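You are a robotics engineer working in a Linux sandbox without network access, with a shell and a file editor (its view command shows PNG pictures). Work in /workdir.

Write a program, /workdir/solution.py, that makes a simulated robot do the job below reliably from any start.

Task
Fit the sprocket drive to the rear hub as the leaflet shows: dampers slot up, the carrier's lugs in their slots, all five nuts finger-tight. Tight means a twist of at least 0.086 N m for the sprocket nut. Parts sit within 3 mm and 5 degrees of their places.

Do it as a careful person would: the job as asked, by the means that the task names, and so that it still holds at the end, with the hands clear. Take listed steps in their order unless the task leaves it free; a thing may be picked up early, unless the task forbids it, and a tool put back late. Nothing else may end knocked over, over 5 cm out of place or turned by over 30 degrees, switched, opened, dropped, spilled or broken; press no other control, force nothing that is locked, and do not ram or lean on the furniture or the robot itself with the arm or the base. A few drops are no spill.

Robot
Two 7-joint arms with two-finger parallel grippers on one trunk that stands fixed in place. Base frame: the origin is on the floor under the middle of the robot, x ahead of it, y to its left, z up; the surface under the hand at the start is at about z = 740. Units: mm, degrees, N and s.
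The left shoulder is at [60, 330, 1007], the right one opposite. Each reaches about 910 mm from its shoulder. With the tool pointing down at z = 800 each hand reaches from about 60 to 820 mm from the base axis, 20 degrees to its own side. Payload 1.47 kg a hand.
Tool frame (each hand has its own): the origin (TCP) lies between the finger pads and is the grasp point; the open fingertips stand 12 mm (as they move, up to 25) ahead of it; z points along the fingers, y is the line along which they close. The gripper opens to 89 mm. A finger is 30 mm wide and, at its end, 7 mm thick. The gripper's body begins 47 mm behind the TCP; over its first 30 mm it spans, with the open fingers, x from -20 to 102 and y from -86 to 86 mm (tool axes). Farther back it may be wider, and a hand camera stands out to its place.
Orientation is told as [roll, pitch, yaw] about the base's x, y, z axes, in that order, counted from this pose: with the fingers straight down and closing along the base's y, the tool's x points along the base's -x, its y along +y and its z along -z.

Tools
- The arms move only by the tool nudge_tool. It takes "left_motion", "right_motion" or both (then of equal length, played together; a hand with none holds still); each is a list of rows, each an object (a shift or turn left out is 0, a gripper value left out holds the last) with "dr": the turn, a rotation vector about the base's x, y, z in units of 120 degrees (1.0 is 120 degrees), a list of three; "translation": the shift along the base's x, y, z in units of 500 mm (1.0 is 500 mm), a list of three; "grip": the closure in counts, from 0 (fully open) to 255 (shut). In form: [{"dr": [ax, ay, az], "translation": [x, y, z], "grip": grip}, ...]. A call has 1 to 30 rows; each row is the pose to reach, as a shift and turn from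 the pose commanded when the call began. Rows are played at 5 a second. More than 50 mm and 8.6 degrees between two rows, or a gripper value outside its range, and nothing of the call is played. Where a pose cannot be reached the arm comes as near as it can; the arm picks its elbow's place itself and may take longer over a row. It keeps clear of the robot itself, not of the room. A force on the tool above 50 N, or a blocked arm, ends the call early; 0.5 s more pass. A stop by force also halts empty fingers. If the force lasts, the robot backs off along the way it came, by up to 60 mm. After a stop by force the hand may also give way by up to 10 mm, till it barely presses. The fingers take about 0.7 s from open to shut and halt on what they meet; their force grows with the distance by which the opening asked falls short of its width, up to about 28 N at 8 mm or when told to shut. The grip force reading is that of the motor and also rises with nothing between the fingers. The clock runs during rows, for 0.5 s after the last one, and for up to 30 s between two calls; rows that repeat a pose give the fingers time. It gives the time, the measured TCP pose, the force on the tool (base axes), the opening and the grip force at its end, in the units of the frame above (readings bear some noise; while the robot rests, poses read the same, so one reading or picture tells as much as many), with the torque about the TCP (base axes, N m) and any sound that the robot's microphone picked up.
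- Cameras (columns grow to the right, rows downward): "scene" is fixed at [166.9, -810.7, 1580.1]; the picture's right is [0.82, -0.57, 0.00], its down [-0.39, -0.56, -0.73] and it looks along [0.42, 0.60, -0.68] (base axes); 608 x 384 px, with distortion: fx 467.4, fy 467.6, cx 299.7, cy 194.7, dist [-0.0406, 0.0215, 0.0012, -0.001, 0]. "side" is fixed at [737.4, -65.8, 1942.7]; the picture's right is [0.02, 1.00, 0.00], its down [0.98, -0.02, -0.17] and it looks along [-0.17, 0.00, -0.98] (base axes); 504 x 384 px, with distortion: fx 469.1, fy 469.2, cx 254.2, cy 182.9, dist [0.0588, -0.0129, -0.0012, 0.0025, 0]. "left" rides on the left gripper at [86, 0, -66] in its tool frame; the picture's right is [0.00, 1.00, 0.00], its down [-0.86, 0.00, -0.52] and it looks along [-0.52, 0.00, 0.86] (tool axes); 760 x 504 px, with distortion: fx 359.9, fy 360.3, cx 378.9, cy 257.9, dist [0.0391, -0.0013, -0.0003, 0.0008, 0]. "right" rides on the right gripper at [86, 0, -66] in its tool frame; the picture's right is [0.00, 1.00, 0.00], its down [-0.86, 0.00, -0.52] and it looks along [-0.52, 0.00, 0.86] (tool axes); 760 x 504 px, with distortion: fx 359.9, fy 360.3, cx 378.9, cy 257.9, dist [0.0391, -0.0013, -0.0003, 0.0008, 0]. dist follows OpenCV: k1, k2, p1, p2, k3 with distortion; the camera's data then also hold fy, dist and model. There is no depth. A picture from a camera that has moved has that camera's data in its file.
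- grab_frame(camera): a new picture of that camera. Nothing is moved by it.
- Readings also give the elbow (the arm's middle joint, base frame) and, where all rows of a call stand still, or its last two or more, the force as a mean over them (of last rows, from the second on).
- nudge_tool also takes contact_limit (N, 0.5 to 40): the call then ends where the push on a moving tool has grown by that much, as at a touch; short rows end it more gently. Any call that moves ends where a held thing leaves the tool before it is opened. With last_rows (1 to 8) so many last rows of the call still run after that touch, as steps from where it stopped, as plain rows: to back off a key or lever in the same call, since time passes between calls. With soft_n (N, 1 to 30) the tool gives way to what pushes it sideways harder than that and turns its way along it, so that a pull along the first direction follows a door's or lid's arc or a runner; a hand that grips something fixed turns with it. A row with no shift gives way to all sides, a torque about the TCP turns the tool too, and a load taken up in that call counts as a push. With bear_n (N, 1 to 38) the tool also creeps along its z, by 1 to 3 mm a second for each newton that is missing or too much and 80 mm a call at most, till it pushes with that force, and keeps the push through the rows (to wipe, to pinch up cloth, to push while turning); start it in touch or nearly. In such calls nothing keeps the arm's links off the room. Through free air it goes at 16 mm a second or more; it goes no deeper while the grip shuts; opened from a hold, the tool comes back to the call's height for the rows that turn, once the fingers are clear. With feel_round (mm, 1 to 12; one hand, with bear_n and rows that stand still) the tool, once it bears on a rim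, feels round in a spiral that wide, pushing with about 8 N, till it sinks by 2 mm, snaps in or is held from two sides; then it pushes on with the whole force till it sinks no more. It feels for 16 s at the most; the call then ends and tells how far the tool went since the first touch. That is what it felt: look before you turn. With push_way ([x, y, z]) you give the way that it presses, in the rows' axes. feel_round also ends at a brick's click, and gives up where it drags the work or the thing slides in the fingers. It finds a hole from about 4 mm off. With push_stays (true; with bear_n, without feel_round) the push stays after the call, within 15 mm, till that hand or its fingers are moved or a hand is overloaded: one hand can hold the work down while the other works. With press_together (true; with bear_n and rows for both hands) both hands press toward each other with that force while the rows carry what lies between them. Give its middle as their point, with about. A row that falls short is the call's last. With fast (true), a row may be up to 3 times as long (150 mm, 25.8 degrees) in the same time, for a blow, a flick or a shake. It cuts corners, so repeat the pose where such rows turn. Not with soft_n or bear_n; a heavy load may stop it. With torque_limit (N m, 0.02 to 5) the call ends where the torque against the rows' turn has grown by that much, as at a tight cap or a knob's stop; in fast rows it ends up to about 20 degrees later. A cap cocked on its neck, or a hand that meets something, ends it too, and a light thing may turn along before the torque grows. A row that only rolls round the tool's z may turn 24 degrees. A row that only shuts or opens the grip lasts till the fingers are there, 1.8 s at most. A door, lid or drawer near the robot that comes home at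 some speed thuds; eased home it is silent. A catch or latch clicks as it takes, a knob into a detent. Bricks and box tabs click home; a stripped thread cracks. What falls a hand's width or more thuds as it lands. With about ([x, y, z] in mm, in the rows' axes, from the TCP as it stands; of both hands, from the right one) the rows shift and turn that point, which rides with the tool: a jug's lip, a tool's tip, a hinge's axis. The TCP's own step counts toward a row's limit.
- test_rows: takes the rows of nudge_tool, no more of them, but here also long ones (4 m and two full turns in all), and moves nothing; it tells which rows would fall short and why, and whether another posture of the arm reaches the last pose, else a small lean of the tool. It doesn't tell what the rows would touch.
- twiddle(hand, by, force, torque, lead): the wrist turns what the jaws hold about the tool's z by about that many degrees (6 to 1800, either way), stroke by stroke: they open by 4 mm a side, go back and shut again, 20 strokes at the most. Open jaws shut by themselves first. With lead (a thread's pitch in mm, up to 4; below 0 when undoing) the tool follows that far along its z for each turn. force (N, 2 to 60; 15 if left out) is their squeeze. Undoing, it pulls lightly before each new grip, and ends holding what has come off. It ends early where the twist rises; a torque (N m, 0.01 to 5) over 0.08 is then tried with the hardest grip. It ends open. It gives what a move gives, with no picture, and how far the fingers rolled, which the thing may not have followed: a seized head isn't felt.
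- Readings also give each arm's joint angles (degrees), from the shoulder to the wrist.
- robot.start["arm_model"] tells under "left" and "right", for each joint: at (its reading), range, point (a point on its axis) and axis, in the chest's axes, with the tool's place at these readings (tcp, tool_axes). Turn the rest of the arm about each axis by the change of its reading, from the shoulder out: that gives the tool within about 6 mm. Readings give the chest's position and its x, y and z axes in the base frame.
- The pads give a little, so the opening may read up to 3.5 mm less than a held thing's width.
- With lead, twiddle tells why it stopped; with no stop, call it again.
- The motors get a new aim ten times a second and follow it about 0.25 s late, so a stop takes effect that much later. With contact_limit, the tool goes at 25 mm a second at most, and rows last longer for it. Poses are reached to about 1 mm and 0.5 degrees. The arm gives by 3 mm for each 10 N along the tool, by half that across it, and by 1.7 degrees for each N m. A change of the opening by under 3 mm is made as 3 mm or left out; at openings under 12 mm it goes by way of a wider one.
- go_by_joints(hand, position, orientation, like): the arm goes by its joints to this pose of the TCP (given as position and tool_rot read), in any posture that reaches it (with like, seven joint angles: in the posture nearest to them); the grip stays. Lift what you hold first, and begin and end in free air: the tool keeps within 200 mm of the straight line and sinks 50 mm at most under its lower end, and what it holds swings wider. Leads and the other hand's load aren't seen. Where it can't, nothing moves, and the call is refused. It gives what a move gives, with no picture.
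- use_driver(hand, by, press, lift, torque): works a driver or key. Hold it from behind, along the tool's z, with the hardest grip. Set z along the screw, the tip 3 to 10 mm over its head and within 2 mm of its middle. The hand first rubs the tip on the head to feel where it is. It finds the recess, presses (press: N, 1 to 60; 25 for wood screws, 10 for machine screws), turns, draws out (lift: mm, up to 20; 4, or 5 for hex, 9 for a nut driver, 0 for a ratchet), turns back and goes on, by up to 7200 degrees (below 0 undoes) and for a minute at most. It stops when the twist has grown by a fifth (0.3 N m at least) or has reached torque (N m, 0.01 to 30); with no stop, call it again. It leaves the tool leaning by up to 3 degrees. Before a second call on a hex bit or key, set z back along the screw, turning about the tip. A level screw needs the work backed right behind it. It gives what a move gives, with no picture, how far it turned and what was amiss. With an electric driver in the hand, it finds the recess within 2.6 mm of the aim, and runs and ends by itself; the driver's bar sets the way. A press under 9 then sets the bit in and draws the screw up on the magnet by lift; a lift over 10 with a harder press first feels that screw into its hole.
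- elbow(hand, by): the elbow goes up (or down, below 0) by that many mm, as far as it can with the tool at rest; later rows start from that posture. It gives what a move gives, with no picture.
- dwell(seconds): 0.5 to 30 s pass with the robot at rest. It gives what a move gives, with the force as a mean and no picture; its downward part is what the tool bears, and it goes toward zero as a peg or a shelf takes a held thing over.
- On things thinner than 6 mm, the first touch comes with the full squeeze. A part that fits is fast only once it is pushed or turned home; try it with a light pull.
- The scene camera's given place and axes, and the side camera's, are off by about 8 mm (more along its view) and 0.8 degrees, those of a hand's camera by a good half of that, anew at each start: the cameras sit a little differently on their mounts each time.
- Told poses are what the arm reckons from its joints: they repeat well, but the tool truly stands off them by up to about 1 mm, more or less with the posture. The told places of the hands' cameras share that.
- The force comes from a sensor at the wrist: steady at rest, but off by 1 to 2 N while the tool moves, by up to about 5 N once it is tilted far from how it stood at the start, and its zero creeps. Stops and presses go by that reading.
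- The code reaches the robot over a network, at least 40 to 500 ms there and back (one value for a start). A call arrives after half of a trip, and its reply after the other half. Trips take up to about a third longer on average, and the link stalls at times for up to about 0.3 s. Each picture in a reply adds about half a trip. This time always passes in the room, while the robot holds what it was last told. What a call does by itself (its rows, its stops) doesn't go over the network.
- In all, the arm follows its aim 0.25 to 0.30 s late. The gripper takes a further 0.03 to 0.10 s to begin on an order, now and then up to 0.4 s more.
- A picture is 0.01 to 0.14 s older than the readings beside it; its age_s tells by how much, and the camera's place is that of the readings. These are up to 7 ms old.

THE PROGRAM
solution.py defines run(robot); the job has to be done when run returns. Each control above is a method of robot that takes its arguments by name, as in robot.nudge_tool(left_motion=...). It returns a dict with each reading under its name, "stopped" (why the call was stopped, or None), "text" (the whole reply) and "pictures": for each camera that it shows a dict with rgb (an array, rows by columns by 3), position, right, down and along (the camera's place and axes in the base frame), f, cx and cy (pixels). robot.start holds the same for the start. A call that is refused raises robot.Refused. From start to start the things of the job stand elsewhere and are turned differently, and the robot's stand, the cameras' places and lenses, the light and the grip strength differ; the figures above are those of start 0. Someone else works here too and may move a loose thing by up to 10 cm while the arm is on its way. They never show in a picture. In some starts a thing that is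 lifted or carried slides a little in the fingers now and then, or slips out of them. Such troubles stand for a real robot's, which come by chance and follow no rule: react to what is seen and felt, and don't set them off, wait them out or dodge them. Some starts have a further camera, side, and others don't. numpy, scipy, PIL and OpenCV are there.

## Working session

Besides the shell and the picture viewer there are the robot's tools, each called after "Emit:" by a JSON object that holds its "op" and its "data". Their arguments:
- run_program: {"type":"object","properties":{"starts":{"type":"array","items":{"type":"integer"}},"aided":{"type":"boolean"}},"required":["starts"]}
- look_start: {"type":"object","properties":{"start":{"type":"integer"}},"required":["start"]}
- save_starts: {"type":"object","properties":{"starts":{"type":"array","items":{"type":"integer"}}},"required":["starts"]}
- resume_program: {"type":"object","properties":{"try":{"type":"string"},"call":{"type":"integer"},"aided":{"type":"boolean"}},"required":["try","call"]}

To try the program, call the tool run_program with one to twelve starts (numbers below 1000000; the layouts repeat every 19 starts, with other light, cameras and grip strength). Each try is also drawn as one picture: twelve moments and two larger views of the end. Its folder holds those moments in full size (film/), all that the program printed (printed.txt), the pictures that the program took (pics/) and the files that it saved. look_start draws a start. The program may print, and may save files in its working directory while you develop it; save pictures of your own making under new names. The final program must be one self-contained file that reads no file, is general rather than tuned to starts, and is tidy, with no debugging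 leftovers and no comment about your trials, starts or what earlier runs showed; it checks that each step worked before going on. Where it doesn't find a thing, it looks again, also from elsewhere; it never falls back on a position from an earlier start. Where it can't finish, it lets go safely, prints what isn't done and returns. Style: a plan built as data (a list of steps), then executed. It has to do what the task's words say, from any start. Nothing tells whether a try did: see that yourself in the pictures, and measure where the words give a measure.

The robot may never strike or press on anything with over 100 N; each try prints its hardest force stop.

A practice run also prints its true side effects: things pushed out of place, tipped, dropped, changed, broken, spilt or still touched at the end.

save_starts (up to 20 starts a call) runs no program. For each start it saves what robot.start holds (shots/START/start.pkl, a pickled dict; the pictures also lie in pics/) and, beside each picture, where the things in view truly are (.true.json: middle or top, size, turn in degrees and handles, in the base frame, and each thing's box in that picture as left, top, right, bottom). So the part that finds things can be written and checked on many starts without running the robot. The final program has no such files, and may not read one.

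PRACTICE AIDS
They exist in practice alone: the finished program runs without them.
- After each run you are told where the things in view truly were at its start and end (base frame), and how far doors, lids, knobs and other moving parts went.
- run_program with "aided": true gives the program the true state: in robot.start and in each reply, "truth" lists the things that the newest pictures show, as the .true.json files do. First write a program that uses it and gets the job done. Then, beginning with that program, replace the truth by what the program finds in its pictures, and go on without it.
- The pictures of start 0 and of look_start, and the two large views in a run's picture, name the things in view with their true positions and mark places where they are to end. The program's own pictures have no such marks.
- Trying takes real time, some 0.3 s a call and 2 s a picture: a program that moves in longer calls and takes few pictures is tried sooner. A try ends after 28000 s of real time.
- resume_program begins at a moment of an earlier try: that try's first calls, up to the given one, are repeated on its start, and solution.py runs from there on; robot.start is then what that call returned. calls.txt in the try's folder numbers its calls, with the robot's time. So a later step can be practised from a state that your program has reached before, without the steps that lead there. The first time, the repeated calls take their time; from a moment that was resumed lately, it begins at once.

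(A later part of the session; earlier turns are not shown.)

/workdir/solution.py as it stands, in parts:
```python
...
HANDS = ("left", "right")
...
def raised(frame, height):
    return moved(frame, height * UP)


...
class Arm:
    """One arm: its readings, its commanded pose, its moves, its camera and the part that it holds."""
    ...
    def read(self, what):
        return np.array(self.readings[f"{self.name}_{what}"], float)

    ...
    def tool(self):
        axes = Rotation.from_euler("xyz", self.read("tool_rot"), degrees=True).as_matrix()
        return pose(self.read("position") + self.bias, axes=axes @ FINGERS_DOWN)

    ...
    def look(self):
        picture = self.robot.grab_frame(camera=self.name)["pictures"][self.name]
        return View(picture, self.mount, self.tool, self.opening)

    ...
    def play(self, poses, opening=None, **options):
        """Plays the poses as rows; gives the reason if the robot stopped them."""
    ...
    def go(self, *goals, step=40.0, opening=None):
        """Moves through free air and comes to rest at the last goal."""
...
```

View /workdir/runs/037_start184/film.png

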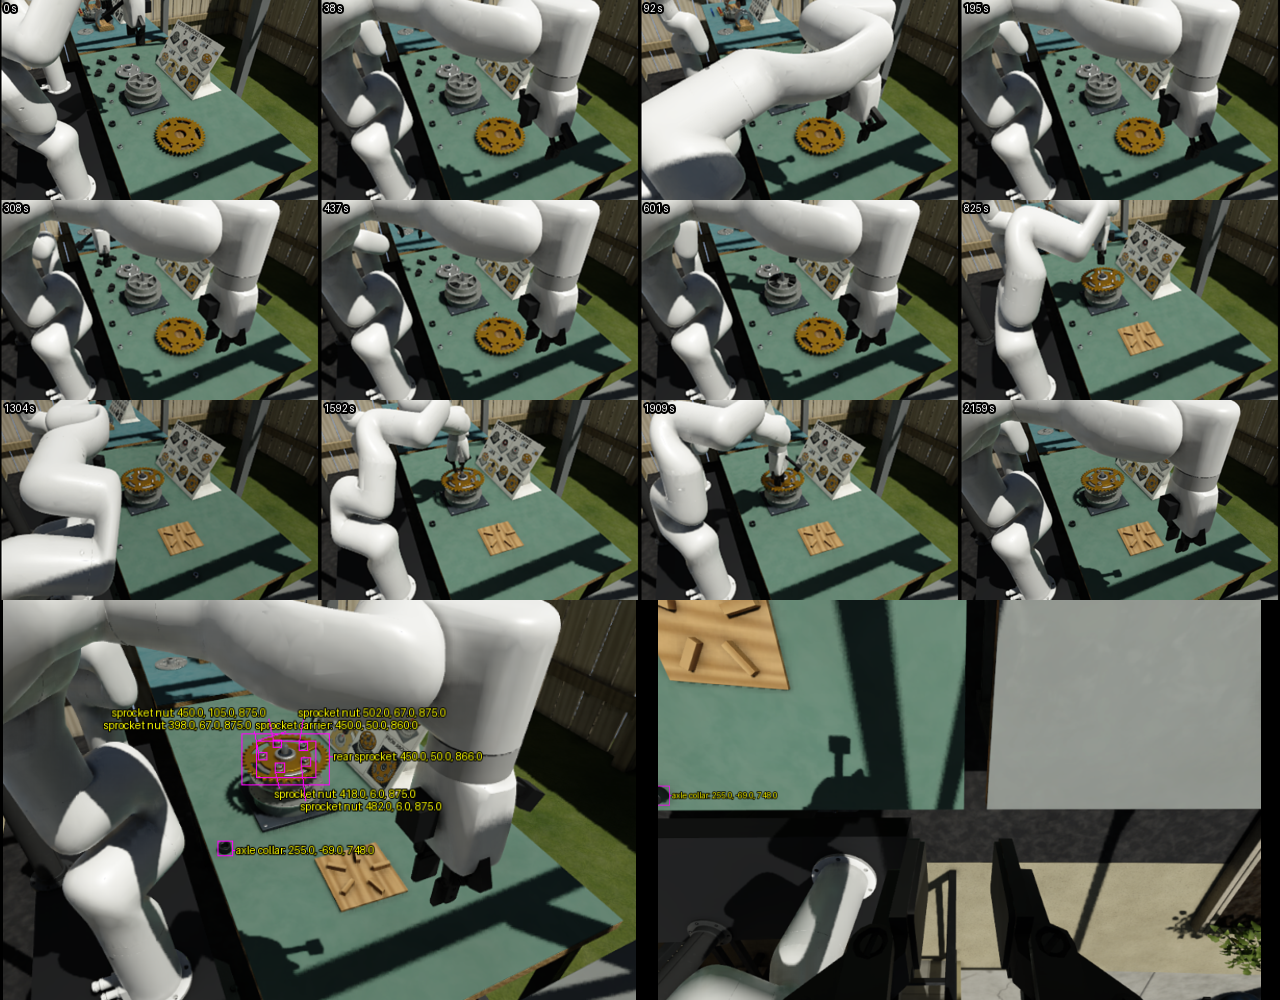

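```bash
cd /workdir && cat src/c_parts.py | sed -n '/^Grasp/,$p' | head -120; cat dev/raw.py; cat mk.sh; cat dev/_s164.py | cut -c1-200 | head -60
```

```text
Grasp = namedtuple("Grasp", "tool width opening cost")      # tool: its pose in the part's frame
Pinch = namedtuple("Pinch", "yaws x width opening")         # opposite sides of a part, on which pads can bear


def grasps(yaws, tips, width, opening, radius=0.0, places=(0,), cost=0.0):
    """Grasps from above, with the fingertips at that height on the part."""
    return [Grasp(pose(yaw=place) @ hand_pose([radius, 0, tips + tip_length(width)], yaw), width, opening, cost)
            for place in places for yaw in yaws]


@dataclass(eq=False)
class Kind:
    name: str
    shape: Shape
    radius: float
    face: float             # the height of its widest face
    period: float = 72.0    # the turn after which it looks the same
    rest: float = 0.0       # how far over the table it lies
    count: int = 1
    least_fit: float = 0.57
    tilts: tuple = (0,)     # the turns about its y in which it can come to rest, the handier first
    grasps: list = ()       # those by which it can be mounted
    pinches: list = ()      # for getting it out of a tight place, or turning it over

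    @property
    def big(self):
        return self.radius > 50

    @property
    def round(self):
        return self.period <= 60

    def tipped(self, tilt):
        """Its pose when it stands over the origin, turned about its y."""
        frame = pose(axes=turn([0, tilt, 0]))
        x, _, z = apply(frame, self.shape.points).T
        return moved(frame, [-x.mean(), 0, -z.min()]) if tilt else frame

    def turned(self, poses):
        """The poses at every yaw about the origin that makes a difference."""
        return [pose(yaw=yaw) @ frame for frame in poses
                for yaw in np.arange(0, self.period if abs(frame[2, 2]) > 0.999 else 360, min(15, 300 / self.radius))]


HUB = Kind("hub", hub_shape(), radius=94, face=-28, rest=114.7, least_fit=0.45)
DAMPER = Kind("damper", damper_shape(), radius=35, face=18, period=360, count=5, least_fit=0.4, tilts=(0, -90, 90, 180),
              grasps=grasps((90, -90), 15, 31.7, 48, radius=-0.8),
              pinches=[Pinch((90, -90), -0.8, 31.7, 44), Pinch((0, 180), 5.4, 67, 82)])
CARRIER = Kind("carrier", carrier_shape(), radius=71, face=22, grasps=grasps(range(0, 360, 36), 26, 50, 64))
SPROCKET = Kind("sprocket", sprocket_shape(), radius=104, face=6, rest=18,
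                grasps=[*grasps((90, -90), -1.9, 37.2, 51, radius=40.8, places=FIFTHS),
                        *grasps((90, -90), 1.6, 37.2, 51, radius=40.8, places=FIFTHS, cost=20)])
NUT = Kind("nut", nut_shape(), radius=11, face=7, period=60, count=5, tilts=(0, 105, 180),
           grasps=grasps(range(0, 360, 60), 2.5, NUT_FLATS, 32), pinches=[Pinch(range(0, 360, 15), 0, 19.6, 30)])
COLLAR = Kind("collar", collar_shape(), radius=14, face=13, period=1, tilts=(0, 90),
              grasps=grasps(range(0, 360, 15), 4, 28, 40), pinches=[Pinch(range(0, 360, 15), 0, 28, 38)])
LOOSE_KINDS = (SPROCKET, CARRIER, DAMPER, NUT, COLLAR)


# raw.py RUN scale cols idx...: pictures of a run without the logging wrapper
import sys,glob,os,cv2,json,numpy as np
fs=sorted((f for f in glob.glob(f'/workdir/runs/{sys.argv[1]}/pics/*.png') if not os.path.basename(f).startswith('000_')),key=lambda f:int(os.path.basename(f).split('_')[0]))
sc=float(sys.argv[2]); cols=int(sys.argv[3]); ims=[]; print(len(fs),end=': ')
for i in map(int,sys.argv[4:]):
    im=cv2.imread(fs[i])[::-1,::-1]; print(i,np.round(json.load(open(fs[i][:-3]+'json'))['position']).astype(int),end='; ')
    im=cv2.resize(((im/255.)**.7*255).astype(np.uint8),None,fx=sc,fy=sc,interpolation=cv2.INTER_AREA); cv2.putText(im,str(i),(5,20),0,.6,(0,255,255),2); ims.append(im)
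while len(ims)%cols: ims.append(ims[0]*0)
cv2.imwrite('/workdir/v/a.png',np.vstack([np.hstack(ims[i:i+cols]) for i in range(0,len(ims),cols)]))
#!/bin/sh
# mk.sh [extra files]: builds solution.py with the logging wrapper
cd /workdir; cat src/*.py "$@" dev/logwrap.py > solution.py; python3 -m py_compile solution.py; date

def _lost(F): F.bench.lose(Part(NUT,pose([305,175,775])))
PLAN[:]=[PLAN[0],Step('lost',[_lost]),PLAN[1],PLAN[-1]]
```

```bash
cd /workdir && cat src/d_views.py; cat dev/load.py | head -120
```

```text
# ---------------------------------------------------------------- pictures

class View:
    """A hand camera's picture; mount is the camera's pose on the tool, shared by the hand's views."""

    def __init__(self, picture, mount, tool, opening):
        self.mount, self.tool, self.opening = mount, tool, opening
        self.focal = np.array([picture["f"], picture.get("fy", picture["f"])], float)
        self.middle = np.array([picture["cx"], picture["cy"]], float)
        self.dist = np.array(picture.get("dist", np.zeros(5)), float)
        self.smooth = cv2.GaussianBlur(np.asarray(picture["rgb"], np.float32), (0, 0), 0.7)
        self.grain = float(np.median(np.linalg.norm(cv2.Sobel(self.smooth, -1, 1, 0), axis=2))) / 8

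    @property
    def camera(self):
        return self.tool @ self.mount

    def screens(self, shape):
        """What of the hand itself may hide the shape."""
        return [] if shape is finger_shape(self.opening) else [(finger_shape(self.opening, 2.0), self.tool)]

    def in_hand(self):
        """The same view with the tool's frame in place of the base's."""
        view = copy.copy(self)
        view.tool = pose()
        return view

    def project(self, points):
        local = apply(inverse(self.camera), points)
        depth = np.maximum(local[..., 2], 1.0)
        x, y = np.clip(local[..., 0] / depth, -2, 2), np.clip(local[..., 1] / depth, -2, 2)
        k1, k2, p1, p2, k3 = self.dist
        r2 = np.minimum(x * x + y * y, 2.2)
        gain = 1 + r2 * (k1 + r2 * (k2 + r2 * k3))
        bent = np.stack([x * gain + 2 * p1 * x * y + p2 * (r2 + 2 * x * x),
                         y * gain + 2 * p2 * x * y + p1 * (r2 + 2 * y * y)], -1)
        return bent * self.focal + self.middle

    def sees(self, points, covers):
        """Which of the points lie in the picture and behind none of the covers, each a (shape, pose)."""
        pixels = self.project(points)
        seen = ((pixels > 4) & (pixels < np.array(self.smooth.shape[1::-1]) - 5)).all(axis=-1)
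        for shape, frame in covers:
            back = inverse(frame)
            seen[seen] = ~shape.hides(apply(back, points[seen]), apply(back, self.camera[:3, 3]))
        return seen

    def steepness(self, point, up=UP):
        """From 0 to 1, how steeply the camera looks down on the point."""
        ray = self.camera[:3, 3] - point
        return ray @ up / (length(ray) * length(up))

    def clarity(self, slope, brightness):
        """From 0 to 1, how far an edge of that slope stands out from the picture's grain."""
        contrast = slope / (2.2 * self.grain + 0.03 * brightness)
        return contrast ** 2 / (1 + contrast ** 2)

    @cached_property
    def edge_maps(self):
        """For each of eight directions of the normal, how near each pixel lies to a clear edge."""
        right, down = (cv2.Sobel(self.smooth, -1, *order) / 8 for order in ((1, 0), (0, 1)))
        normals = polar(1.0, 22.5 * np.arange(8))[:, :2].tolist()
        slopes = [np.sqrt(cv2.transform((x * right + y * down) ** 2, np.ones((1, 3)))) for x, y in normals]
        brightness, maps = self.smooth.mean(axis=2), []
        for k, (x, y) in enumerate(normals):
            across = cv2.line(np.zeros((3, 3), np.uint8), (1 - round(x), 1 - round(y)), (1 + round(x), 1 + round(y)), 1)
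            crest = (slopes[k] >= cv2.dilate(slopes[k], across)) & (slopes[k] > 2 * slopes[k - 4])
            strength = crest * self.clarity(slopes[k], brightness)
            spread = [share * cv2.dilate(strength, cv2.getStructuringElement(cv2.MORPH_ELLIPSE, (size, size)))
                      for size, share in ((1, 255), (3, 220), (5, 130), (7, 50))]
            maps.append(np.pad(np.max(spread, axis=0)[1:-1, 1:-1].astype(np.uint8), 1))
        return np.array(maps)

    @cached_property
    def table_likeness(self):
        """For each pixel, from 0 to 1, how much it has the green of the table, in light or shade."""
        red, green, blue = np.log(self.smooth + 10).transpose(2, 0, 1)
        excess = np.minimum(green - 0.55 * red - 0.45 * blue, green - red)
        usual = np.median(np.r_[excess[excess > 0.09], 0.17])
        return np.clip(1 + (excess - usual + 0.03) / 0.08, 0, 1).astype(np.float32)

    @cached_property
    def blackness(self):
        """For each pixel, from 0 to 1, how much darker it is than the lit table, if it has another colour."""
        brightness = self.smooth.max(axis=2)
        lit = np.percentile(np.r_[brightness[self.table_likeness > 0.9], 150], 80)
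        return (np.clip(2.5 - 3.3 * brightness / lit, 0, 1) * (1 - self.table_likeness)).astype(np.float32)

    @cached_property
    def yellowness(self):
        red, _, blue = np.log(self.smooth + 10).transpose(2, 0, 1)
        return np.clip((red - blue - 0.15) / 0.4, 0, 1)


def sample(image, pixels):
    grid = np.asarray(pixels, np.float32)
    flat = grid.reshape(-1, grid.shape[-2], 2)
    values = cv2.remap(image, flat, None, cv2.INTER_LINEAR)
    return values.reshape(grid.shape[:-1] + image.shape[2:])


Edges = namedtuple("Edges", "points pixels normals index")


def visible_edges(view, shape, frame, others=()):
    """The shape's edge points that the view shows; others are (shape, pose) that may hide them."""
    edges = shape.edges(apply(inverse(frame), view.camera[:3, 3]))
    points = apply(frame, edges[:, :3])
    pixels = view.project(points)
    along = view.project(points + 0.5 * edges[:, 3:] @ frame[:3, :3].T) - pixels
    size = np.linalg.norm(along, axis=1)
    keep = (size > 0.2 * np.median(size)) & view.sees(points, [(shape, frame), *view.screens(shape), *others])
    normals = along[keep][:, ::-1] * [1, -1] / size[keep, None]
    return Edges(points[keep], pixels[keep], normals, np.flatnonzero(keep))


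def find_edges(view, edges, reach):
    """For each edge point, the offset along its normal to the picture's edge, and its strength."""
    steps = np.arange(-reach - 1, reach + 1.01, 0.5)
    across = edges.pixels[:, None] + steps[:, None] * edges.normals[:, None]
    beside = edges.normals[:, None, ::-1] * [1, -1]
    profile = sum(sample(view.smooth, across + k * beside) for k in (-1.2, 0, 1.2)) / 3
    slope = np.linalg.norm(profile[:, 2:] - profile[:, :-2], axis=2)
    before, here, after = slope[:, :-2], slope[:, 1:-1], slope[:, 2:]
    strength = view.clarity(here, profile[:, 2:-2].mean(axis=2)) * ((here >= before) & (here > after))
    best = np.argmax(strength * np.exp(-0.7 * (steps[2:-2] / reach) ** 2), axis=1)
    pick = (np.arange(len(best)), best)
    bend = np.minimum(before[pick] - 2 * here[pick] + after[pick], -1e-6)
    fraction = np.clip(0.5 * (before[pick] - after[pick]) / bend, -0.5, 0.5)
    return steps[2:-2][best] + 0.5 * fraction, strength[pick]


def pixel_gradients(view, edges):
    """Pixels along each edge's normal for a millimetre along each base axis."""
    shifted = view.project(edges.points[:, None] + 0.2 * np.eye(3)) - edges.pixels[:, None]
    return np.einsum("nij,nj->ni", shifted, edges.normals) / 0.2


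def grid(*spans):
    """All combinations of offsets; each span is (half width, step)."""
    axes = [np.arange(-half, half + step / 2, step) for half, step in spans]
    return np.stack(np.meshgrid(*axes, indexing="ij"), -1).reshape(-1, len(spans))


def match(shape, frame, views, shifts, others):
    """For each shift of the pose, roughly how well the shape's edges lie on those of the pictures."""
    total, count = np.zeros(len(shifts)), 20
    for view in views:
        edges = visible_edges(view, shape, frame, others)
        slopes = view.project(edges.points + np.eye(3)[:, None]) - edges.pixels
        columns, rows = (np.clip(edges.pixels[:, k] + 0.5 + shifts @ slopes[..., k], 0, size - 1).astype(int)
                         for k, size in enumerate(view.smooth.shape[1::-1]))
        direction = np.round(np.degrees(np.arctan2(edges.normals[:, 1], edges.normals[:, 0])) / 22.5).astype(int) % 8
        total += view.edge_maps[direction, rows, columns].sum(axis=1)
        count += len(direction)
    return total / count


def edge_equations(view, shape, frame, others, reach):
    """Rows for the part's six freedoms, the camera's six, the edge's offset and its strength."""
    edges = visible_edges(view, shape, frame, others)
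    if len(edges.index) < 3:
        return np.zeros((0, 14))
    slopes, camera = pixel_gradients(view, edges), view.camera
    return np.column_stack([slopes, np.radians(np.cross(edges.points - frame[:3, 3], slopes)),
                            -slopes @ camera[:3, :3],
                            -np.radians(np.cross(edges.points - camera[:3, 3], slopes)) @ camera[:3, :3],
                            *find_edges(view, edges, reach)])


def solve_edges(matrix, offsets, strength, spread, expected, reach):
    """Least squares that discounts stray edges; also gives the share of edges that then fit."""
    prior = 1 / (np.asarray(spread, float) + 1e-4) ** 2
    change = np.zeros(len(prior))
    for _ in range(8):
        weights = strength / (1 + ((offsets - matrix @ change) / max(0.7, reach / 3)) ** 2) ** 2
        change = np.linalg.solve(matrix.T @ (matrix * weights[:, None]) + np.diag(prior),
                                 matrix.T @ (weights * offsets) + prior * expected)
    return change, float(np.sum(strength * (np.abs(offsets - matrix @ change) < 1.2)) / max(len(offsets), 30))


def refine(shape, frame, views, spread, others):
    """The pose that lays the shape's edges on the pictures' and its fit; spread says how free it is."""
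    guess = frame
    for reach in (6, 5, 4, 3, 2.5, 2.5):
        rows = np.vstack([edge_equations(view, shape, frame, others, reach) for view in views])
        change, fit = solve_edges(rows[:, :6], rows[:, 12], rows[:, 13], spread, offset(frame, guess), reach)
        frame = moved(frame, change[:3], change[3:])
    return frame, fit


def search(shape, guesses, views, shifts, others=()):
    """A few unlike poses, each one of the guesses shifted, that match the pictures best."""
    scores, starts = np.array([match(shape, guess, views, shifts, others) for guess in guesses]), []
    while len(starts) < 5 and scores.max() >= 0:
        i, j = np.unravel_index(scores.argmax(), scores.shape)
        starts.append(moved(guesses[i], shifts[j]))
        alike = [np.sum(guess[:3, :3] * guesses[i][:3, :3]) > 2.9 for guess in guesses]
        scores[np.ix_(alike, np.linalg.norm(shifts - shifts[j], axis=1) < 3.5)] = -1
    return starts


def best_fit(shape, starts, views, spread, others=()):
    return max((refine(shape, start, views, spread, others) for start in starts), key=lambda result: result[1])


def mount_roughly(views):
    """Shifts the camera's mount till the fingers stand where the pictures show them."""
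    mount, shape, views = views[0].mount, finger_shape(views[0].opening), [view.in_hand() for view in views]
    starts = search(shape, [pose()], views, grid((8, 1), (8, 1), (15, 1.5)) @ mount[:3, :3].T)
    mount[:] = inverse(best_fit(shape, starts, views, (3, 3, 3, 0, 0, 0))[0]) @ mount


def mount_exactly(views, hub):
    """Fits the camera's mount and the hub's pose together; gives that pose and its fit."""
    mount = views[0].mount
    for reach in (9, 7, 6, 5, 4, 3, 2.5, 2, 2):
        on_hub = np.vstack([edge_equations(view, HUB.shape, hub, [], reach) for view in views])
        on_hand = np.vstack([edge_equations(view, finger_shape(view.opening), view.tool, [], reach) for view in views])
        on_hand[:, :6] = 0
        rows = np.vstack([on_hub[::2], on_hand])
        spread = (5, 5, 3, 0, 0, 3, 3, 3, 3, 0.3, 0.3, 0.3)
        change, fit = solve_edges(rows[:, :12], rows[:, 12], rows[:, 13], spread, 0.0, reach)
        hub = moved(hub, change[:3], change[3:6])
        mount[:] = mount @ pose(change[6:9], axes=turn(change[9:]))
    return hub, fit


import glob,pickle,os
exec(''.join(open(f).read() for f in sorted(glob.glob('/workdir/src/*.py'))))
DOWN_=np.diag([-1.,1,-1])
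def mkview(p,mounts,hand=None):
    h=hand or p.get('hand'); st=p['state']
    tool=pose(st[h+'_position'],axes=Rotation.from_euler('xyz',st[h+'_tool_rot'],degrees=True).as_matrix()@DOWN_)
    v=View(p,mounts[h],tool,st[h+'_opening']); v.hand=h; v.rgb=p['rgb']; return v
def draw(v,shape,T,others=(),sc=2,pad=20,gamma=.7,size=None):
    e=visible_edges(v,shape,T,others)
    if len(e.pixels)==0: return np.zeros((size or 100,size or 100,3),np.uint8)
    c=(e.pixels.min(0)+e.pixels.max(0))/2; half=(np.ptp(e.pixels,axis=0).max()/2+pad)
    if size: sc=size/2/half
    n=size or int(2*half*sc)
    M=np.array([[sc,0,n/2-c[0]*sc],[0,sc,n/2-c[1]*sc]])
    im=cv2.warpAffine(((v.rgb[:,:,::-1]/255.)**gamma*255).astype(np.uint8),M,(n,n),flags=cv2.INTER_CUBIC)
    for q in e.pixels@M[:,:2].T+M[:,2]: cv2.circle(im,(int(q[0]*8),int(q[1]*8)),7,(0,0,255),-1,cv2.LINE_AA,3)
    return im[::-1,::-1].copy()
def sheet(ims,cols,name='/workdir/v/a.png'):
    ims=list(ims)
    while len(ims)%cols: ims.append(ims[0]*0)
    cv2.imwrite(name,np.vstack([np.hstack(ims[i:i+cols]) for i in range(0,len(ims),cols)]))
def dimfit(shape,Ts,groups,mounts,free,reaches,fitdims=True,fitmount=True,names=None,fixz=(0,),verbose=True):
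    """groups: list of view lists, one for each pose in Ts"""
    lab=np.concatenate([np.full(len(c),i) for i,c in enumerate(shape.curves)]); nc=len(shape.curves)
    tang=np.vstack(shape.curves)[:,3:]; keys=list(mounts); nT=len(Ts); nm=len(keys)
    for it,reach in enumerate(reaches):
        last=it==len(reaches)-1
        J=[];r=[];w=[];vi=[];L=[]
        for k,(T,views) in enumerate(zip(Ts,groups)):
          for v in views:
            e=visible_edges(v,shape,T); off,s=find_edges(v,e,reach); g=pixel_gradients(v,e)
            j=np.zeros((len(off),6*nT+6*nm+2*nc)); j[:,6*k:6*k+3]=g; j[:,6*k+3:6*k+6]=np.radians(np.cross(e.points-T[:3,3],g))
            C=v.camera; m=6*nT+6*[i for i,a in enumerate(keys) if mounts[a] is v.mount][0]
            j[:,m:m+3]=-g@C[:3,:3]; j[:,m+3:m+6]=-np.radians(np.cross(e.points-C[:3,3],g))@C[:3,:3]
            ok=np.flatnonzero(e.index<len(lab)); l=lab[e.index[ok]]
            out=np.cross(tang[e.index[ok]],UP)@T[:3,:3].T
            j[ok,6*nT+6*nm+2*l]=(g[ok]*out).sum(1); j[ok,6*nT+6*nm+2*l+1]=g[ok]@T[:3,2]
            ll=np.full(len(off),-1); ll[ok]=l
            J.append(j);r.append(off);w.append(s);vi.append(np.full(len(off),len(vi)));L.append(ll)
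        J=np.vstack(J);r=np.concatenate(r);w=np.concatenate(w);vi=np.concatenate(vi);L=np.concatenate(L)
        sig=np.r_[np.tile(free,nT),np.tile([.6,.6,.6,.07,.07,.07],nm)*fitmount,np.full(2*nc,2. if (last and fitdims) else 0)]+1e-5
        for i in fixz: sig[6*nT+6*nm+2*i+1]=1e-5
        x=np.zeros(len(sig)); x0=x.copy()
        if fitmount: x0[6*nT:6*nT+6*nm]=-np.concatenate([np.r_[mounts[a][:3,3],turn_between(np.eye(4),mounts[a])] for a in keys])
        for _ in range(8):
            W=w/(1+((r-J@x)/max(.5,reach/4))**2)**2
            x=np.linalg.solve(J.T@(J*W[:,None])+np.diag(1/sig**2),J.T@(W*r)+x0/sig**2)
        for k in range(nT): Ts[k]=moved(Ts[k],x[6*k:6*k+3],x[6*k+3:6*k+6])
        for i,a in enumerate(keys):
            m=6*nT+6*i; mounts[a][:]=mounts[a]@pose(x[m:m+3],axes=turn(x[m+3:m+6]))
    res=r-J@x
    if verbose:
        for T in Ts: print('pose',T[:3,3].round(2),round(yaw_of(T),2),'tilt',round(tilt_of(T),2))
        for a in keys: print(a,mounts[a][:3,3].round(2),turn_between(np.eye(4),mounts[a]).round(2))
        print('median res',[round(float(np.median(abs(res[(vi==i)&(w>.5)]))),2) for i in range(vi.max()+1)])
        if fitdims:
            for i in range(nc): print(i,names[i] if names else '', 'out,dz',x[6*nT+6*nm+2*i:][:2].round(2),'n',(L==i).sum(),'good',round(float(((abs(res)<.8)*w)[L==i].mean()),2) if (L==i).any() else 0)
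    return Ts

def scan(views,T,shape,rs,zs,a0=0,a1=360,rep=(0,),centre=(0,0,0)):
    """edge strength of circles over (r,z)"""
    out=np.zeros((len(zs),len(rs)))
    ang=np.concatenate([np.linspace(a0,a1,90//len(rep),endpoint=False)+k for k in rep])
    for v in views:
        g=np.log(v.smooth+15)
        for i,z in enumerate(zs):
            P=polar(rs[:,None],ang[None],z)+centre; uv=v.project(apply(T,P)); t=v.project(apply(T,P+polar(.5,ang+90)))-uv
            n=t[...,::-1]*[1,-1]; n/=np.linalg.norm(n,axis=-1,keepdims=True)
            d=np.linalg.norm(sample(g,uv+.6*n)-sample(g,uv-.6*n),axis=-1)*v.shows(uv)
            out[i]+=(d/(d+.15)).mean(1)
    return out/len(views)
def peaks(o,rs,zs,n=12):
    m=(ndimage.maximum_filter(o,9)==o); ii=np.argwhere(m); ii=ii[np.argsort(-o[m])][:n]
    print([(round(float(rs[j]),2),round(float(zs[i]),2),round(float(o[i,j]),2)) for i,j in ii])
def heat(o,rs,zs,sc=3):
    im=cv2.applyColorMap((o/o.max()*255).astype(np.uint8),cv2.COLORMAP_TURBO); im=cv2.resize(im,None,fx=sc,fy=sc,interpolation=0)
    for j in np.flatnonzero(abs(wrap(rs,10))<1e-6): im[::4,j*sc+sc//2]=255
    for i in np.flatnonzero(abs(wrap(zs,10))<1e-6): im[i*sc+sc//2,::4]=255
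    return im[::-1]
np.set_printoptions(suppress=True,linewidth=200)
_s,_c=.5165,math.sqrt(1-.5165**2)
NOM=pose([86.5,0,-65.5],axes=np.array([[0,1,0],[-_c,0,-_s],[-_s,0,_c]]).T)
def newmounts(): return {h:NOM.copy() for h in HANDS}
def mdev(m):
    d=inverse(NOM)@m; return np.r_[d[:3,3],turn_between(np.eye(4),d)]
def paramfit(items,Ts,free,mounts,D,fit,reaches,msig=(2,2,3,.2,.2,.2),show=True):
    """items: (builder(D,view), pose key or None (tool), view, others(view), weight)"""
    tk=list(Ts); nT=len(tk); nm=len(mounts); N=6*nT+6*nm+len(fit)
    for reach in reaches:
        J=[];r=[];w=[];vi=[]
        for build,key,v,others,wt in items:
            S=build(D,v); T=v.tool if key is None else Ts[key]
            e=visible_edges(v,S,T,others(v) if others else ())
            if len(e.index)<3: continue
            off,s=find_edges(v,e,reach); g=pixel_gradients(v,e); j=np.zeros((len(off),N))
            if key is not None:
                k=tk.index(key); j[:,6*k:6*k+3]=g; j[:,6*k+3:6*k+6]=np.radians(np.cross(e.points-T[:3,3],g))
            C=v.camera; m=6*nT+6*[i for i,a in enumerate(mounts) if a is v.mount][0]
            j[:,m:m+3]=-g@C[:3,:3]; j[:,m+3:m+6]=-np.radians(np.cross(e.points-C[:3,3],g))@C[:3,:3]
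            eye=apply(inverse(T),C[:3,3]); E0=S.edges(eye)
            for i,n in enumerate(fit):
                if not n.startswith(build.__name__[0]): continue
                for eps in (1e-3,-1e-3):
                    E1=build({**D,n:D[n]+eps},v).edges(eye)
                    if len(E1)==len(E0): break
                j[:,6*nT+6*nm+i]=(((E1-E0)[e.index,:3]@T[:3,:3].T)*g).sum(1)/eps
            J.append(j);r.append(off);w.append(s*wt);vi.append(np.full(len(off),len(vi)))
        J=np.vstack(J);r=np.concatenate(r);w=np.concatenate(w);vi=np.concatenate(vi)
        sig=np.r_[np.ravel([free[k] for k in tk]),np.tile(msig,nm),np.full(len(fit),1.)]+1e-5
        x=np.zeros(N); x0=x.copy(); x0[6*nT:6*nT+6*nm]=-np.concatenate([mdev(a) for a in mounts])*(msig[0]>0)
        for _ in range(8):
            W=w/(1+((r-J@x)/max(.7,reach/3))**2)**2
            x=np.linalg.solve(J.T@(J*W[:,None])+np.diag(1/sig**2),J.T@(W*r)+x0/sig**2)
        for k,n in enumerate(tk): Ts[n]=moved(Ts[n],x[6*k:6*k+3],x[6*k+3:6*k+6])
        for i,a in enumerate(mounts):
            m=6*nT+6*i; a[:]=a@pose(x[m:m+3],axes=turn(x[m+3:m+6]))
        for i,n in enumerate(fit): D[n]+=x[6*nT+6*nm+i]
    res=r-J@x
    if show:
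        for n,T in Ts.items(): print(n,T[:3,3].round(2),round(yaw_of(T),2),'tilt',round(tilt_of(T),2))
```

```bash
cd /workdir && cat > dev/q184.py <<'E'


def run(robot):
    np.set_printoptions(precision=2, suppress=True, linewidth=200)
    s = robot.start
    print("stopped:", s.get("stopped"))
    readings = dict(s)
    readings.setdefault("chest position", [0, 0, 1007])
    arms = [Arm(robot, n, readings) for n in HANDS]
    arm = min(arms, key=lambda a: a.tool[2, 3])
    def show(w):
        print(w, arm.name, arm.read("position"), arm.read("tool_rot"), arm.read("force"), arm.read("moment"), arm.opening)
    show("at stop"); print(arm.read("joint angles"))
    here = arm.tool
    arm.go(raised(here, 16)); show("up"); arm.look()
    for dz in (8, 4, 2, 1, 0, -1, -2, -3, -4, -5, -6):
        arm.play([raised(here, dz)] * 3); show(f"dz {dz}")
        if abs(arm.read("force")[2]) > 12:
            break
    arm.look()
    arm.go(raised(here, 40), step=5); show("up")
E
cat src/*.py dev/q184.py > solution.py; python -m py_compile solution.py
```

```text
(no output)
```

Emit:
{"op": "resume_program", "data": {"try": "037_start184", "call": 631}}

```text
start 184: the program ran to its end; ended at 2022 s after 15 calls; force stops 0; side effects: none; picture: runs/038_start184/film.png
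truly, at the start (base frame, mm): rubber damper middle [417.0, 520.0, 751.0], turned -157.0 degrees; rubber damper middle [322.0, 199.0, 751.0], turned 152.0 degrees; rubber damper middle [290.0, 378.0, 751.0], turned 149.0 degrees; rubber damper middle [562.0, 477.0, 751.0], turned -167.0 degrees; rubber damper middle [330.0, 495.0, 751.0], turned 34.0 degrees; sprocket carrier middle [456.0, 318.0, 760.0], turned 81.0 degrees; rear sprocket middle [498.0, -256.0, 761.0], turned -94.0 degrees; axle collar middle [255.0, -69.0, 748.0], turned 73.0 degrees; sprocket nut middle [499.0, -90.0, 746.0], turned -123.0 degrees; sprocket nut middle [293.0, 89.0, 746.0], turned -142.0 degrees; sprocket nut middle [250.0, -205.0, 746.0], turned -17.0 degrees; sprocket nut middle [463.0, -442.0, 746.0], turned 61.0 degrees; sprocket nut middle [371.0, -107.0, 746.0], turned -177.0 degrees; sprocket rest middle [498.0, -256.0, 749.0], turned -94.0 degrees
truly, at the end (base frame, mm): rubber damper middle [450.0, 2.0, 844.0], turned -90.0 degrees; rubber damper middle [405.0, 35.0, 844.0], turned -162.0 degrees; rubber damper middle [477.0, 89.0, 844.0], turned 54.0 degrees; rubber damper middle [422.0, 88.0, 844.0], turned 127.0 degrees; rubber damper middle [495.0, 36.0, 844.0], turned -18.0 degrees; sprocket carrier middle [450.0, 50.0, 860.0], turned 54.0 degrees; rear sprocket middle [450.0, 50.0, 866.0], turned -18.0 degrees; axle collar middle [255.0, -69.0, 748.0], turned 73.0 degrees; sprocket nut middle [502.0, 67.0, 875.0], turned -83.0 degrees; sprocket nut middle [418.0, 6.0, 875.0], turned -76.0 degrees; sprocket nut middle [482.0, 6.0, 875.0], turned -49.0 degrees; sprocket nut middle [450.0, 105.0, 875.0], turned 110.0 degrees; sprocket nut middle [398.0, 67.0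, 875.0], turned 152.0 degrees; sprocket rest middle [497.0, -257.0, 749.0], turned -93.0 degrees; leaflet middle [759.0, 155.0, 873.0], turned -87.0 degrees
stopped: stopped in row 4 (right hand): the force on the tool changed by as much as was asked; the commanded pose now lies on the row's line, as far along as the tool got
at stop right [482.7   4.5 896.2] [  -0.2   -0.2 -138.5] [-0.1  0.2  0.4] [-0.08 -0.04  0.03] 28.6
[ -8.7  27.1  54.1 105.8 -24.9  60.2  13.7]
up right [483.3   3.5 912.4] [  -0.2   -0.2 -138.5] [0.  0.3 0.1] [-0.06 -0.02  0.01] 28.6
dz 8 right [482.4   4.6 903.7] [  -0.3   -0.2 -138.5] [-0.2  0.5  0.2] [-0.08 -0.05  0.02] 28.6
dz 4 right [482.5   4.8 900. ] [  -0.3   -0.2 -138.5] [-0.4  0.2  0.1] [-0.05 -0.08  0.01] 28.6
dz 2 right [482.3   4.7 897.9] [  -0.3   -0.3 -138.5] [-0.2  0.3  0.3] [-0.06 -0.05  0.01] 28.6
dz 1 right [482.2   5.1 896.7] [  -0.3   -0.3 -138.5] [-0.3  0.4  0.2] [-0.06 -0.05  0.02] 28.6
dz 0 right [482.7   4.9 896.3] [  -0.2   -0.2 -138.5] [0.2 0.4 0.8] [-0.06 -0.04  0.03] 28.6
dz -1 right [482.7   5.  896.2] [  -0.2   -0.2 -138.5] [-0.6 -0.1  2.6] [-0.07 -0.1   0.01] 28.6
dz -2 right [482.7   5.  896.1] [  -0.1   -0.1 -138.5] [-1.4 -0.7  4.5] [-0.1  -0.13  0.  ] 28.6
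dz -3 right [482.6   5.  896.1] [   0.    -0.1 -138.5] [-2.2 -1.3  6.3] [-0.15 -0.14 -0.02] 28.6
dz -4 right [482.7   5.  896. ] [   0.     0.  -138.6] [-2.9 -2.2  8.3] [-0.16 -0.16 -0.04] 28.9
dz -5 right [482.7   4.9 895.9] [   0.     0.  -138.6] [-3.6 -3.1 10.2] [-0.16 -0.11 -0.03] 28.9
dz -6 right [482.8   4.9 895.9] [   0.     0.  -138.6] [-4.5 -3.8 12.5] [-0.15 -0.1  -0.04] 28.9
up right [483.    4.8 935.8] [  -0.2   -0.3 -138.5] [-0.1  0.3  0. ] [-0.05 -0.03  0.01] 28.6
```

```bash
cd /workdir && cp solution_037.py solution.py; cat dev/logwrap.py; cat lc.sh; cat dev/res.py; ls runs | tr '\n' ' ' | cut -c1-3000
```

```text
import pickle, time as _time, sys as _sys
def _r(x,n=1): return np.round(np.asarray(x,float),n).tolist()
class Logged:
    def __init__(s,r):
        s.r=r; s.start=r.start; s.Refused=r.Refused; s.last=dict(r.start); s.pics=[]; s.n=0; s.t0=_time.time(); s.h='left'
    def __getattr__(s,name):
        def f(**k):
            s.n+=1
            r=getattr(s.r,name)(**k)
            if name=='grab_frame':
                h=k['camera']; p=dict(r['pictures'][h]); p['hand']=h; p['tag']='c%d'%s.n; p['call']=s.n; p['truth']=r.get('truth')
                p['state']={a:b for a,b in s.last.items() if a not in('pictures','text','arm_model','truth')}
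                p['sum']=int(p.pop('rgb').astype(int).sum()); s.pics.append(p); print('  #%d pic %d %s'%(s.n,len(s.pics)-1,h))
            elif name=='test_rows':
                if 'every row' not in r['text']: print('  #%d test'%s.n,r['text'][:160])
            else:
                s.last.update(r); h=k.get('hand') or ('left' if 'left_motion' in k else 'right' if 'right_motion' in k else s.h); s.h=h
                extra=[l for l in r['text'].split('\n') if not l.startswith(('left','right','chest','time','stops so far'))]
                o={a:b for a,b in k.items() if 'motion' not in a and a!='hand'}
                print('  #%d'%s.n,h[0],name[:5],o or '','t',r['time'],r[h+'_position'],r[h+'_tool_rot'],'F',r[h+'_force'],'M',r[h+'_moment'],'o',r[h+'_opening'],r[h+'_finger_force'],'j',int(r[h+'_joint angles'][6]),' | '.join(extra).replace('the force on the tool changed by as much as was asked; the commanded pose now lies on the row\'s line, as far along as the tool got','touch'))
            return r
        return f
_bf=best_fit
def best_fit(shape,starts,views,*a,**k):
    T,f=_bf(shape,starts,views,*a,**k); fr=_sys._getframe(1); who=fr.f_code.co_name
    if who in dir(Fitter):
        p=fr.f_locals.get('held') or fr.f_locals['part']
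        print('  ~',who,[p.kind.name],'p%d'%(len(_L.pics)-1),_r(T[:3,3]),round(yaw_of(T),1),'d',_r(offset(p.frame,T)),'fit',round(f,2))
    return T,f
_take=Handler.take
def _tk(s,m):
    T=m.part.frame@m.grasp.tool; G=m.goal@m.grasp.tool
    print('  ~ move',m.arm.name,m.part.kind.name,_r(m.part.frame[:3,3],0),'tilt',round(tilt_of(m.part.frame)),'lean',round(length(yaw_and_lean(T)[1])),'w',m.grasp.width,'->',_r(m.goal[:3,3],0),'tilt',round(tilt_of(m.goal)),'lean',round(length(yaw_and_lean(G)[1])),'cost',round(m.cost))
    return _take(s,m)
Handler.take=_tk
_rec=Bench.reconsider
def _reconsider(s,p,views):
    n=len(s.loose); _rec(s,p,views); d=lambda p:(p.kind.name,_r(p.frame[:3,3],0),round(tilt_of(p.frame)),round(p.fit,2))
    print('  ~ bench p%d reconsider'%(len(_L.pics)-1),d(p),'->',d(s.loose[-1]) if len(s.loose)==n else None)
Bench.reconsider=_reconsider
_mx=mount_exactly
def mount_exactly(views,hub):
    m0=views[0].mount.copy(); T,f=_mx(views,hub); print('  ~ mount',_r(offset(m0,views[0].mount),2),'hub',_r(T[:3,3],2),round(yaw_of(T),2),'fit',round(f,2)); return T,f
_upd=Bench.update
def _update(s,views,*a,**k):
    old=list(s.loose); _upd(s,views,*a,**k)
    diff=lambda A,B:[(p.kind.name,_r(p.frame[:3,3],0),round(tilt_of(p.frame)),round(p.fit,2)) for p in A if all(apart(p.frame,q.frame)>8 or p.kind is not q.kind for q in B)]
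    if not hasattr(s,'room'): print('  ~ bench',''.join(str(len(s.lying(k))) for k in LOOSE_KINDS))
    elif diff(old,s.loose) or diff(s.loose,old): print('  ~ bench p%d gone'%(len(_L.pics)-1),diff(old,s.loose),'new',diff(s.loose,old))
Bench.update=_update
_att=attempt; _states={}
def _dump(F):
    P=lambda p:p and (p.kind.name,p.frame.copy())
    b=F.bench and {k:([P(p) for p in v] if k in('mounted','loose') else v.astype(np.uint8) if k=='room' else {a.name:c.copy() for a,c in v.items()} if k=='dropped' else [a.name for a in v] if k=='astray' else copy.deepcopy(v)) for k,v in vars(F.bench).items()}
    return dict(call=_L.n,bench=b,arm=F.arms.index(F.arm),arms=[dict(mount=a.mount.copy(),bias=a.bias.copy(),aim=a.aim.copy(),parked=a.parked) for a in F.arms])
def attempt(robot,fitter,step):
    i=[k for k,s in enumerate(_PLAN) if s is step]
    print('STEP',i,step.words,'call',_L.n,'t',_L.last['time'])
    if i: _states[_L.n]=dict(_dump(fitter),step=i[0],pic=len(_L.pics))
    return _att(robot,fitter,step)
_run=run; _PLAN=list(PLAN)
def run(robot):
    global _L
    _L=L=Logged(robot)
    try: _run(L)
    finally:
        import gzip
        pickle.dump(L.pics,open('meta.pkl','wb')); f=gzip.open('states.pkl','wb'); pickle.dump(_states,f); f.close(); print('real',round(_time.time()-L.t0),'sim',L.last['time']); print(' '*2500)
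_wr=Arm.wrench
def _wrench0(s,t):
    v=_wr(s,t); print('  ~ wrench %.2f o %.1f'%(v,s.opening)); return v
Arm.wrench=_wrench0
#!/bin/sh
# lc.sh NNN start from to : log between two calls
awk -v a=$3 -v b=$4 '/^  #/{n=substr($1,2)+0} n>=a&&n<=b' /workdir/runs/$1_start$2/printed.txt | sed -E "s/nudge//; s/ t [0-9.]+//; s/, /,/g; s/'contact_limit': /cl/; s/stopped in row ([0-9]+) \((left|right) hand\):/@\1/; s/; the commanded pose is now the measured one//; s/ M \[[^]]*\]/${5:+&}/; s/\[-?0\.[0-9],-?0\.[0-9],(-?[0-9.]+)\] F/\1 F/; s/  */ /g"
# res.py RUN CALL [last step]: writes dev/_state.py, which resumes the plan from that saved state
import sys,pickle,gzip,base64
S=pickle.load(gzip.open(f'/workdir/runs/{sys.argv[1]}/states.pkl'))
if len(sys.argv)<3: print({k:v['step'] for k,v in S.items()}); sys.exit()
d=S[int(sys.argv[2])]; end=int(sys.argv[3])+1 if len(sys.argv)>3 else -1
open('/workdir/dev/_state.py','w').write('''
import pickle,gzip,base64
_S=pickle.loads(gzip.decompress(base64.b64decode(%r)))
def _restore(F):
    K={k.name:k for k in (HUB,*LOOSE_KINDS)}; d=_S['bench']
    F.bench=b=Bench.__new__(Bench); b.__dict__.update(d); b.mounted,b.loose=([Part(K[n],T) for n,T in d[k]] for k in('mounted','loose'))
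    b.dropped={K[k]:v for k,v in d['dropped'].items()}; b.astray={K[k] for k in d['astray']}; F.arm=F.arms[_S['arm']]
    for a,s in zip(F.arms,_S['arms']): a.__dict__.update(s)
PLAN[:]=[Step('restore',[_restore])]+PLAN[_S['step']:%d]+PLAN[-1:]
'''%(base64.b64encode(gzip.compress(pickle.dumps(d))),end))
002_start0 003_start4 004_start4 005_start4 006_start4 007_start4 008_start4 009_start4 010_start4 011_start4 012_start4 013_start0 013_start1 013_start10 013_start11 013_start12 013_start2 013_start3 013_start5 013_start6 013_start7 013_start8 013_start9 014_start1 014_start12 014_start2 014_start3 014_start5 014_start7 015_start2 016_start3 017_start20 017_start28 017_start30 017_start33 018_start38 018_start40 018_start42 018_start44 018_start46 018_start47 018_start48 018_start49 018_start51 018_start52 018_start53 018_start54 019_start38 019_start42 019_start46 019_start49 019_start53 019_start54 020_start60 020_start61 020_start62 020_start63 020_start64 020_start66 021_start100 021_start101 021_start102 021_start104 021_start105 021_start107 021_start108 021_start109 021_start112 021_start96 021_start97 021_start98 022_start113 022_start114 022_start115 022_start117 022_start118 022_start120 022_start122 022_start124 022_start125 022_start129 023_start122 024_start122 025_start129 026_start124 027_start133 027_start136 027_start137 027_start138 027_start140 027_start141 027_start143 027_start144 027_start146 027_start148 027_start149 027_start151 028_start136 029_start136 030_start152 030_start153 030_start154 030_start155 030_start156 030_start157 030_start158 030_start159 030_start160 030_start161 030_start162 030_start163 031_start137 032_start154 033_start156 034_start161 035_start164 035_start165 035_start166 035_start167 035_start168 035_start169 035_start170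 035_start171 035_start172 035_start173 035_start174 035_start175 036_start164 037_start176 037_start177 037_start178 037_start179 037_start180 037_start181 037_start182 037_start183 037_start184 037_start185 037_start186 037_start187 038_start184 
```

```bash
cd /workdir && awk '$1>=335 && $1<=520 {printf "%s:%s:%s ", $1, $2, substr($4,1,5)}' runs/037_start184/calls.txt; echo; grep -n -B8 -A3 twiddle runs/027_start133/printed.txt | head -60 | cut -c1-200
```

```text
335:705.1:nudge 336:705.5:grab_ 337:706.5:test_ 338:708.6:nudge 339:710.8:nudge 340:711.1:grab_ 341:713.8:nudge 342:715.6:nudge 343:717.7:nudge 344:722.4:nudge 345:722.8:grab_ 346:724.7:nudge 347:728.5:nudge 348:729.6:nudge 349:730.7:nudge 350:731.8:nudge 351:733.2:nudge 352:734.4:nudge 353:736.7:nudge 354:738.3:nudge 355:742.0:nudge 356:742.3:grab_ 357:747.9:nudge 358:748.3:grab_ 359:754.8:nudge 360:756.7:go_by 361:757.1:test_ 362:761.0:nudge 363:761.2:grab_ 364:762.7:test_ 365:764.8:nudge 366:767.0:nudge 367:767.3:grab_ 368:770.1:nudge 369:771.3:nudge 370:773.4:nudge 371:779.4:nudge 372:779.7:grab_ 373:781.9:nudge 374:785.2:nudge 375:786.4:nudge 376:788.7:nudge 377:790.2:nudge 378:792.8:nudge 379:793.1:grab_ 380:798.8:nudge 381:799.1:grab_ 382:805.3:nudge 383:806.9:nudge 384:808.6:nudge 385:809.8:nudge 386:816.5:nudge 387:817.8:nudge 388:820.0:nudge 389:821.7:nudge 390:824.7:nudge 391:825.1:grab_ 392:831.0:nudge 393:831.2:grab_ 394:833.2:test_ 395:836.4:nudge 396:836.8:grab_ 397:837.6:test_ 398:840.9:nudge 399:843.1:nudge 400:843.4:grab_ 401:846.3:nudge 402:847.5:nudge 403:849.6:nudge 404:854.7:nudge 405:855.0:grab_ 406:857.0:nudge 407:859.1:nudge 408:918.6:twidd 409:993.8:twidd 410:995.8:nudge 411:997.5:nudge 412:1000.5:nudge 413:1000.8:grab_ 414:1006.4:nudge 415:1006.8:grab_ 416:1012.8:nudge 417:1014.4:go_by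 418:1014.7:test_ 419:1017.8:nudge 420:1018.1:grab_ 421:1018.9:test_ 422:1021.3:nudge 423:1023.6:nudge 424:1023.9:grab_ 425:1026.5:nudge 426:1027.8:nudge 427:1029.9:nudge 428:1032.6:nudge 429:1035.4:nudge 430:1038.8:nudge 431:1039.9:go_by 432:1045.6:nudge 433:1045.9:grab_ 434:1050.1:nudge 435:1050.4:grab_ 436:1054.4:nudge 437:1054.8:grab_ 438:1060.5:nudge 439:1060.9:grab_ 440:1064.9:nudge 441:1065.2:grab_ 442:1069.4:nudge 443:1069.7:grab_ 444:1075.9:nudge 445:1077.1:go_by 446:1077.4:test_ 447:1081.0:nudge 448:1081.3:grab_ 449:1082.3:test_ 450:1084.4:nudge 451:1086.6:nudge 452:1087.0:grab_ 453:1089.8:nudge 454:1091.0:nudge 455:1093.0:nudge 456:1098.1:nudge 457:1098.5:grab_ 458:1100.4:nudge 459:1102.8:nudge 460:1163.6:twidd 461:1238.4:twidd 462:1240.5:nudge 463:1242.1:nudge 464:1245.6:nudge 465:1245.9:grab_ 466:1251.8:nudge 467:1252.1:grab_ 468:1253.3:test_ 469:1257.0:nudge 470:1257.3:grab_ 471:1258.1:test_ 472:1260.1:nudge 473:1262.4:nudge 474:1262.7:grab_ 475:1265.4:nudge 476:1266.9:nudge 477:1268.9:nudge 478:1273.8:nudge 479:1274.1:grab_ 480:1276.0:nudge 481:1278.7:nudge 482:1281.3:nudge 483:1286.2:nudge 484:1289.1:nudge 485:1290.4:nudge 486:1292.6:nudge 487:1296.9:nudge 488:1298.0:go_by 489:1303.4:nudge 490:1303.8:grab_ 491:1308.0:nudge 492:1308.3:grab_ 493:1312.4:nudge 494:1312.7:grab_ 495:1316.0:nudge 496:1316.3:grab_ 497:1320.3:nudge 498:1320.7:grab_ 499:1324.9:nudge 500:1325.2:grab_ 501:1327.0:test_ 502:1330.5:nudge 503:1330.8:grab_ 504:1331.5:test_ 505:1333.6:nudge 506:1336.3:nudge 507:1336.6:grab_ 508:1339.5:nudge 509:1341.0:nudge 510:1343.0:nudge 511:1347.9:nudge 512:1348.2:grab_ 513:1350.0:nudge 514:1352.2:nudge 515:1413.4:twidd 516:1488.5:twidd 517:1490.6:nudge 518:1492.3:nudge 519:1496.1:nudge 520:1496.4:grab_ 
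```

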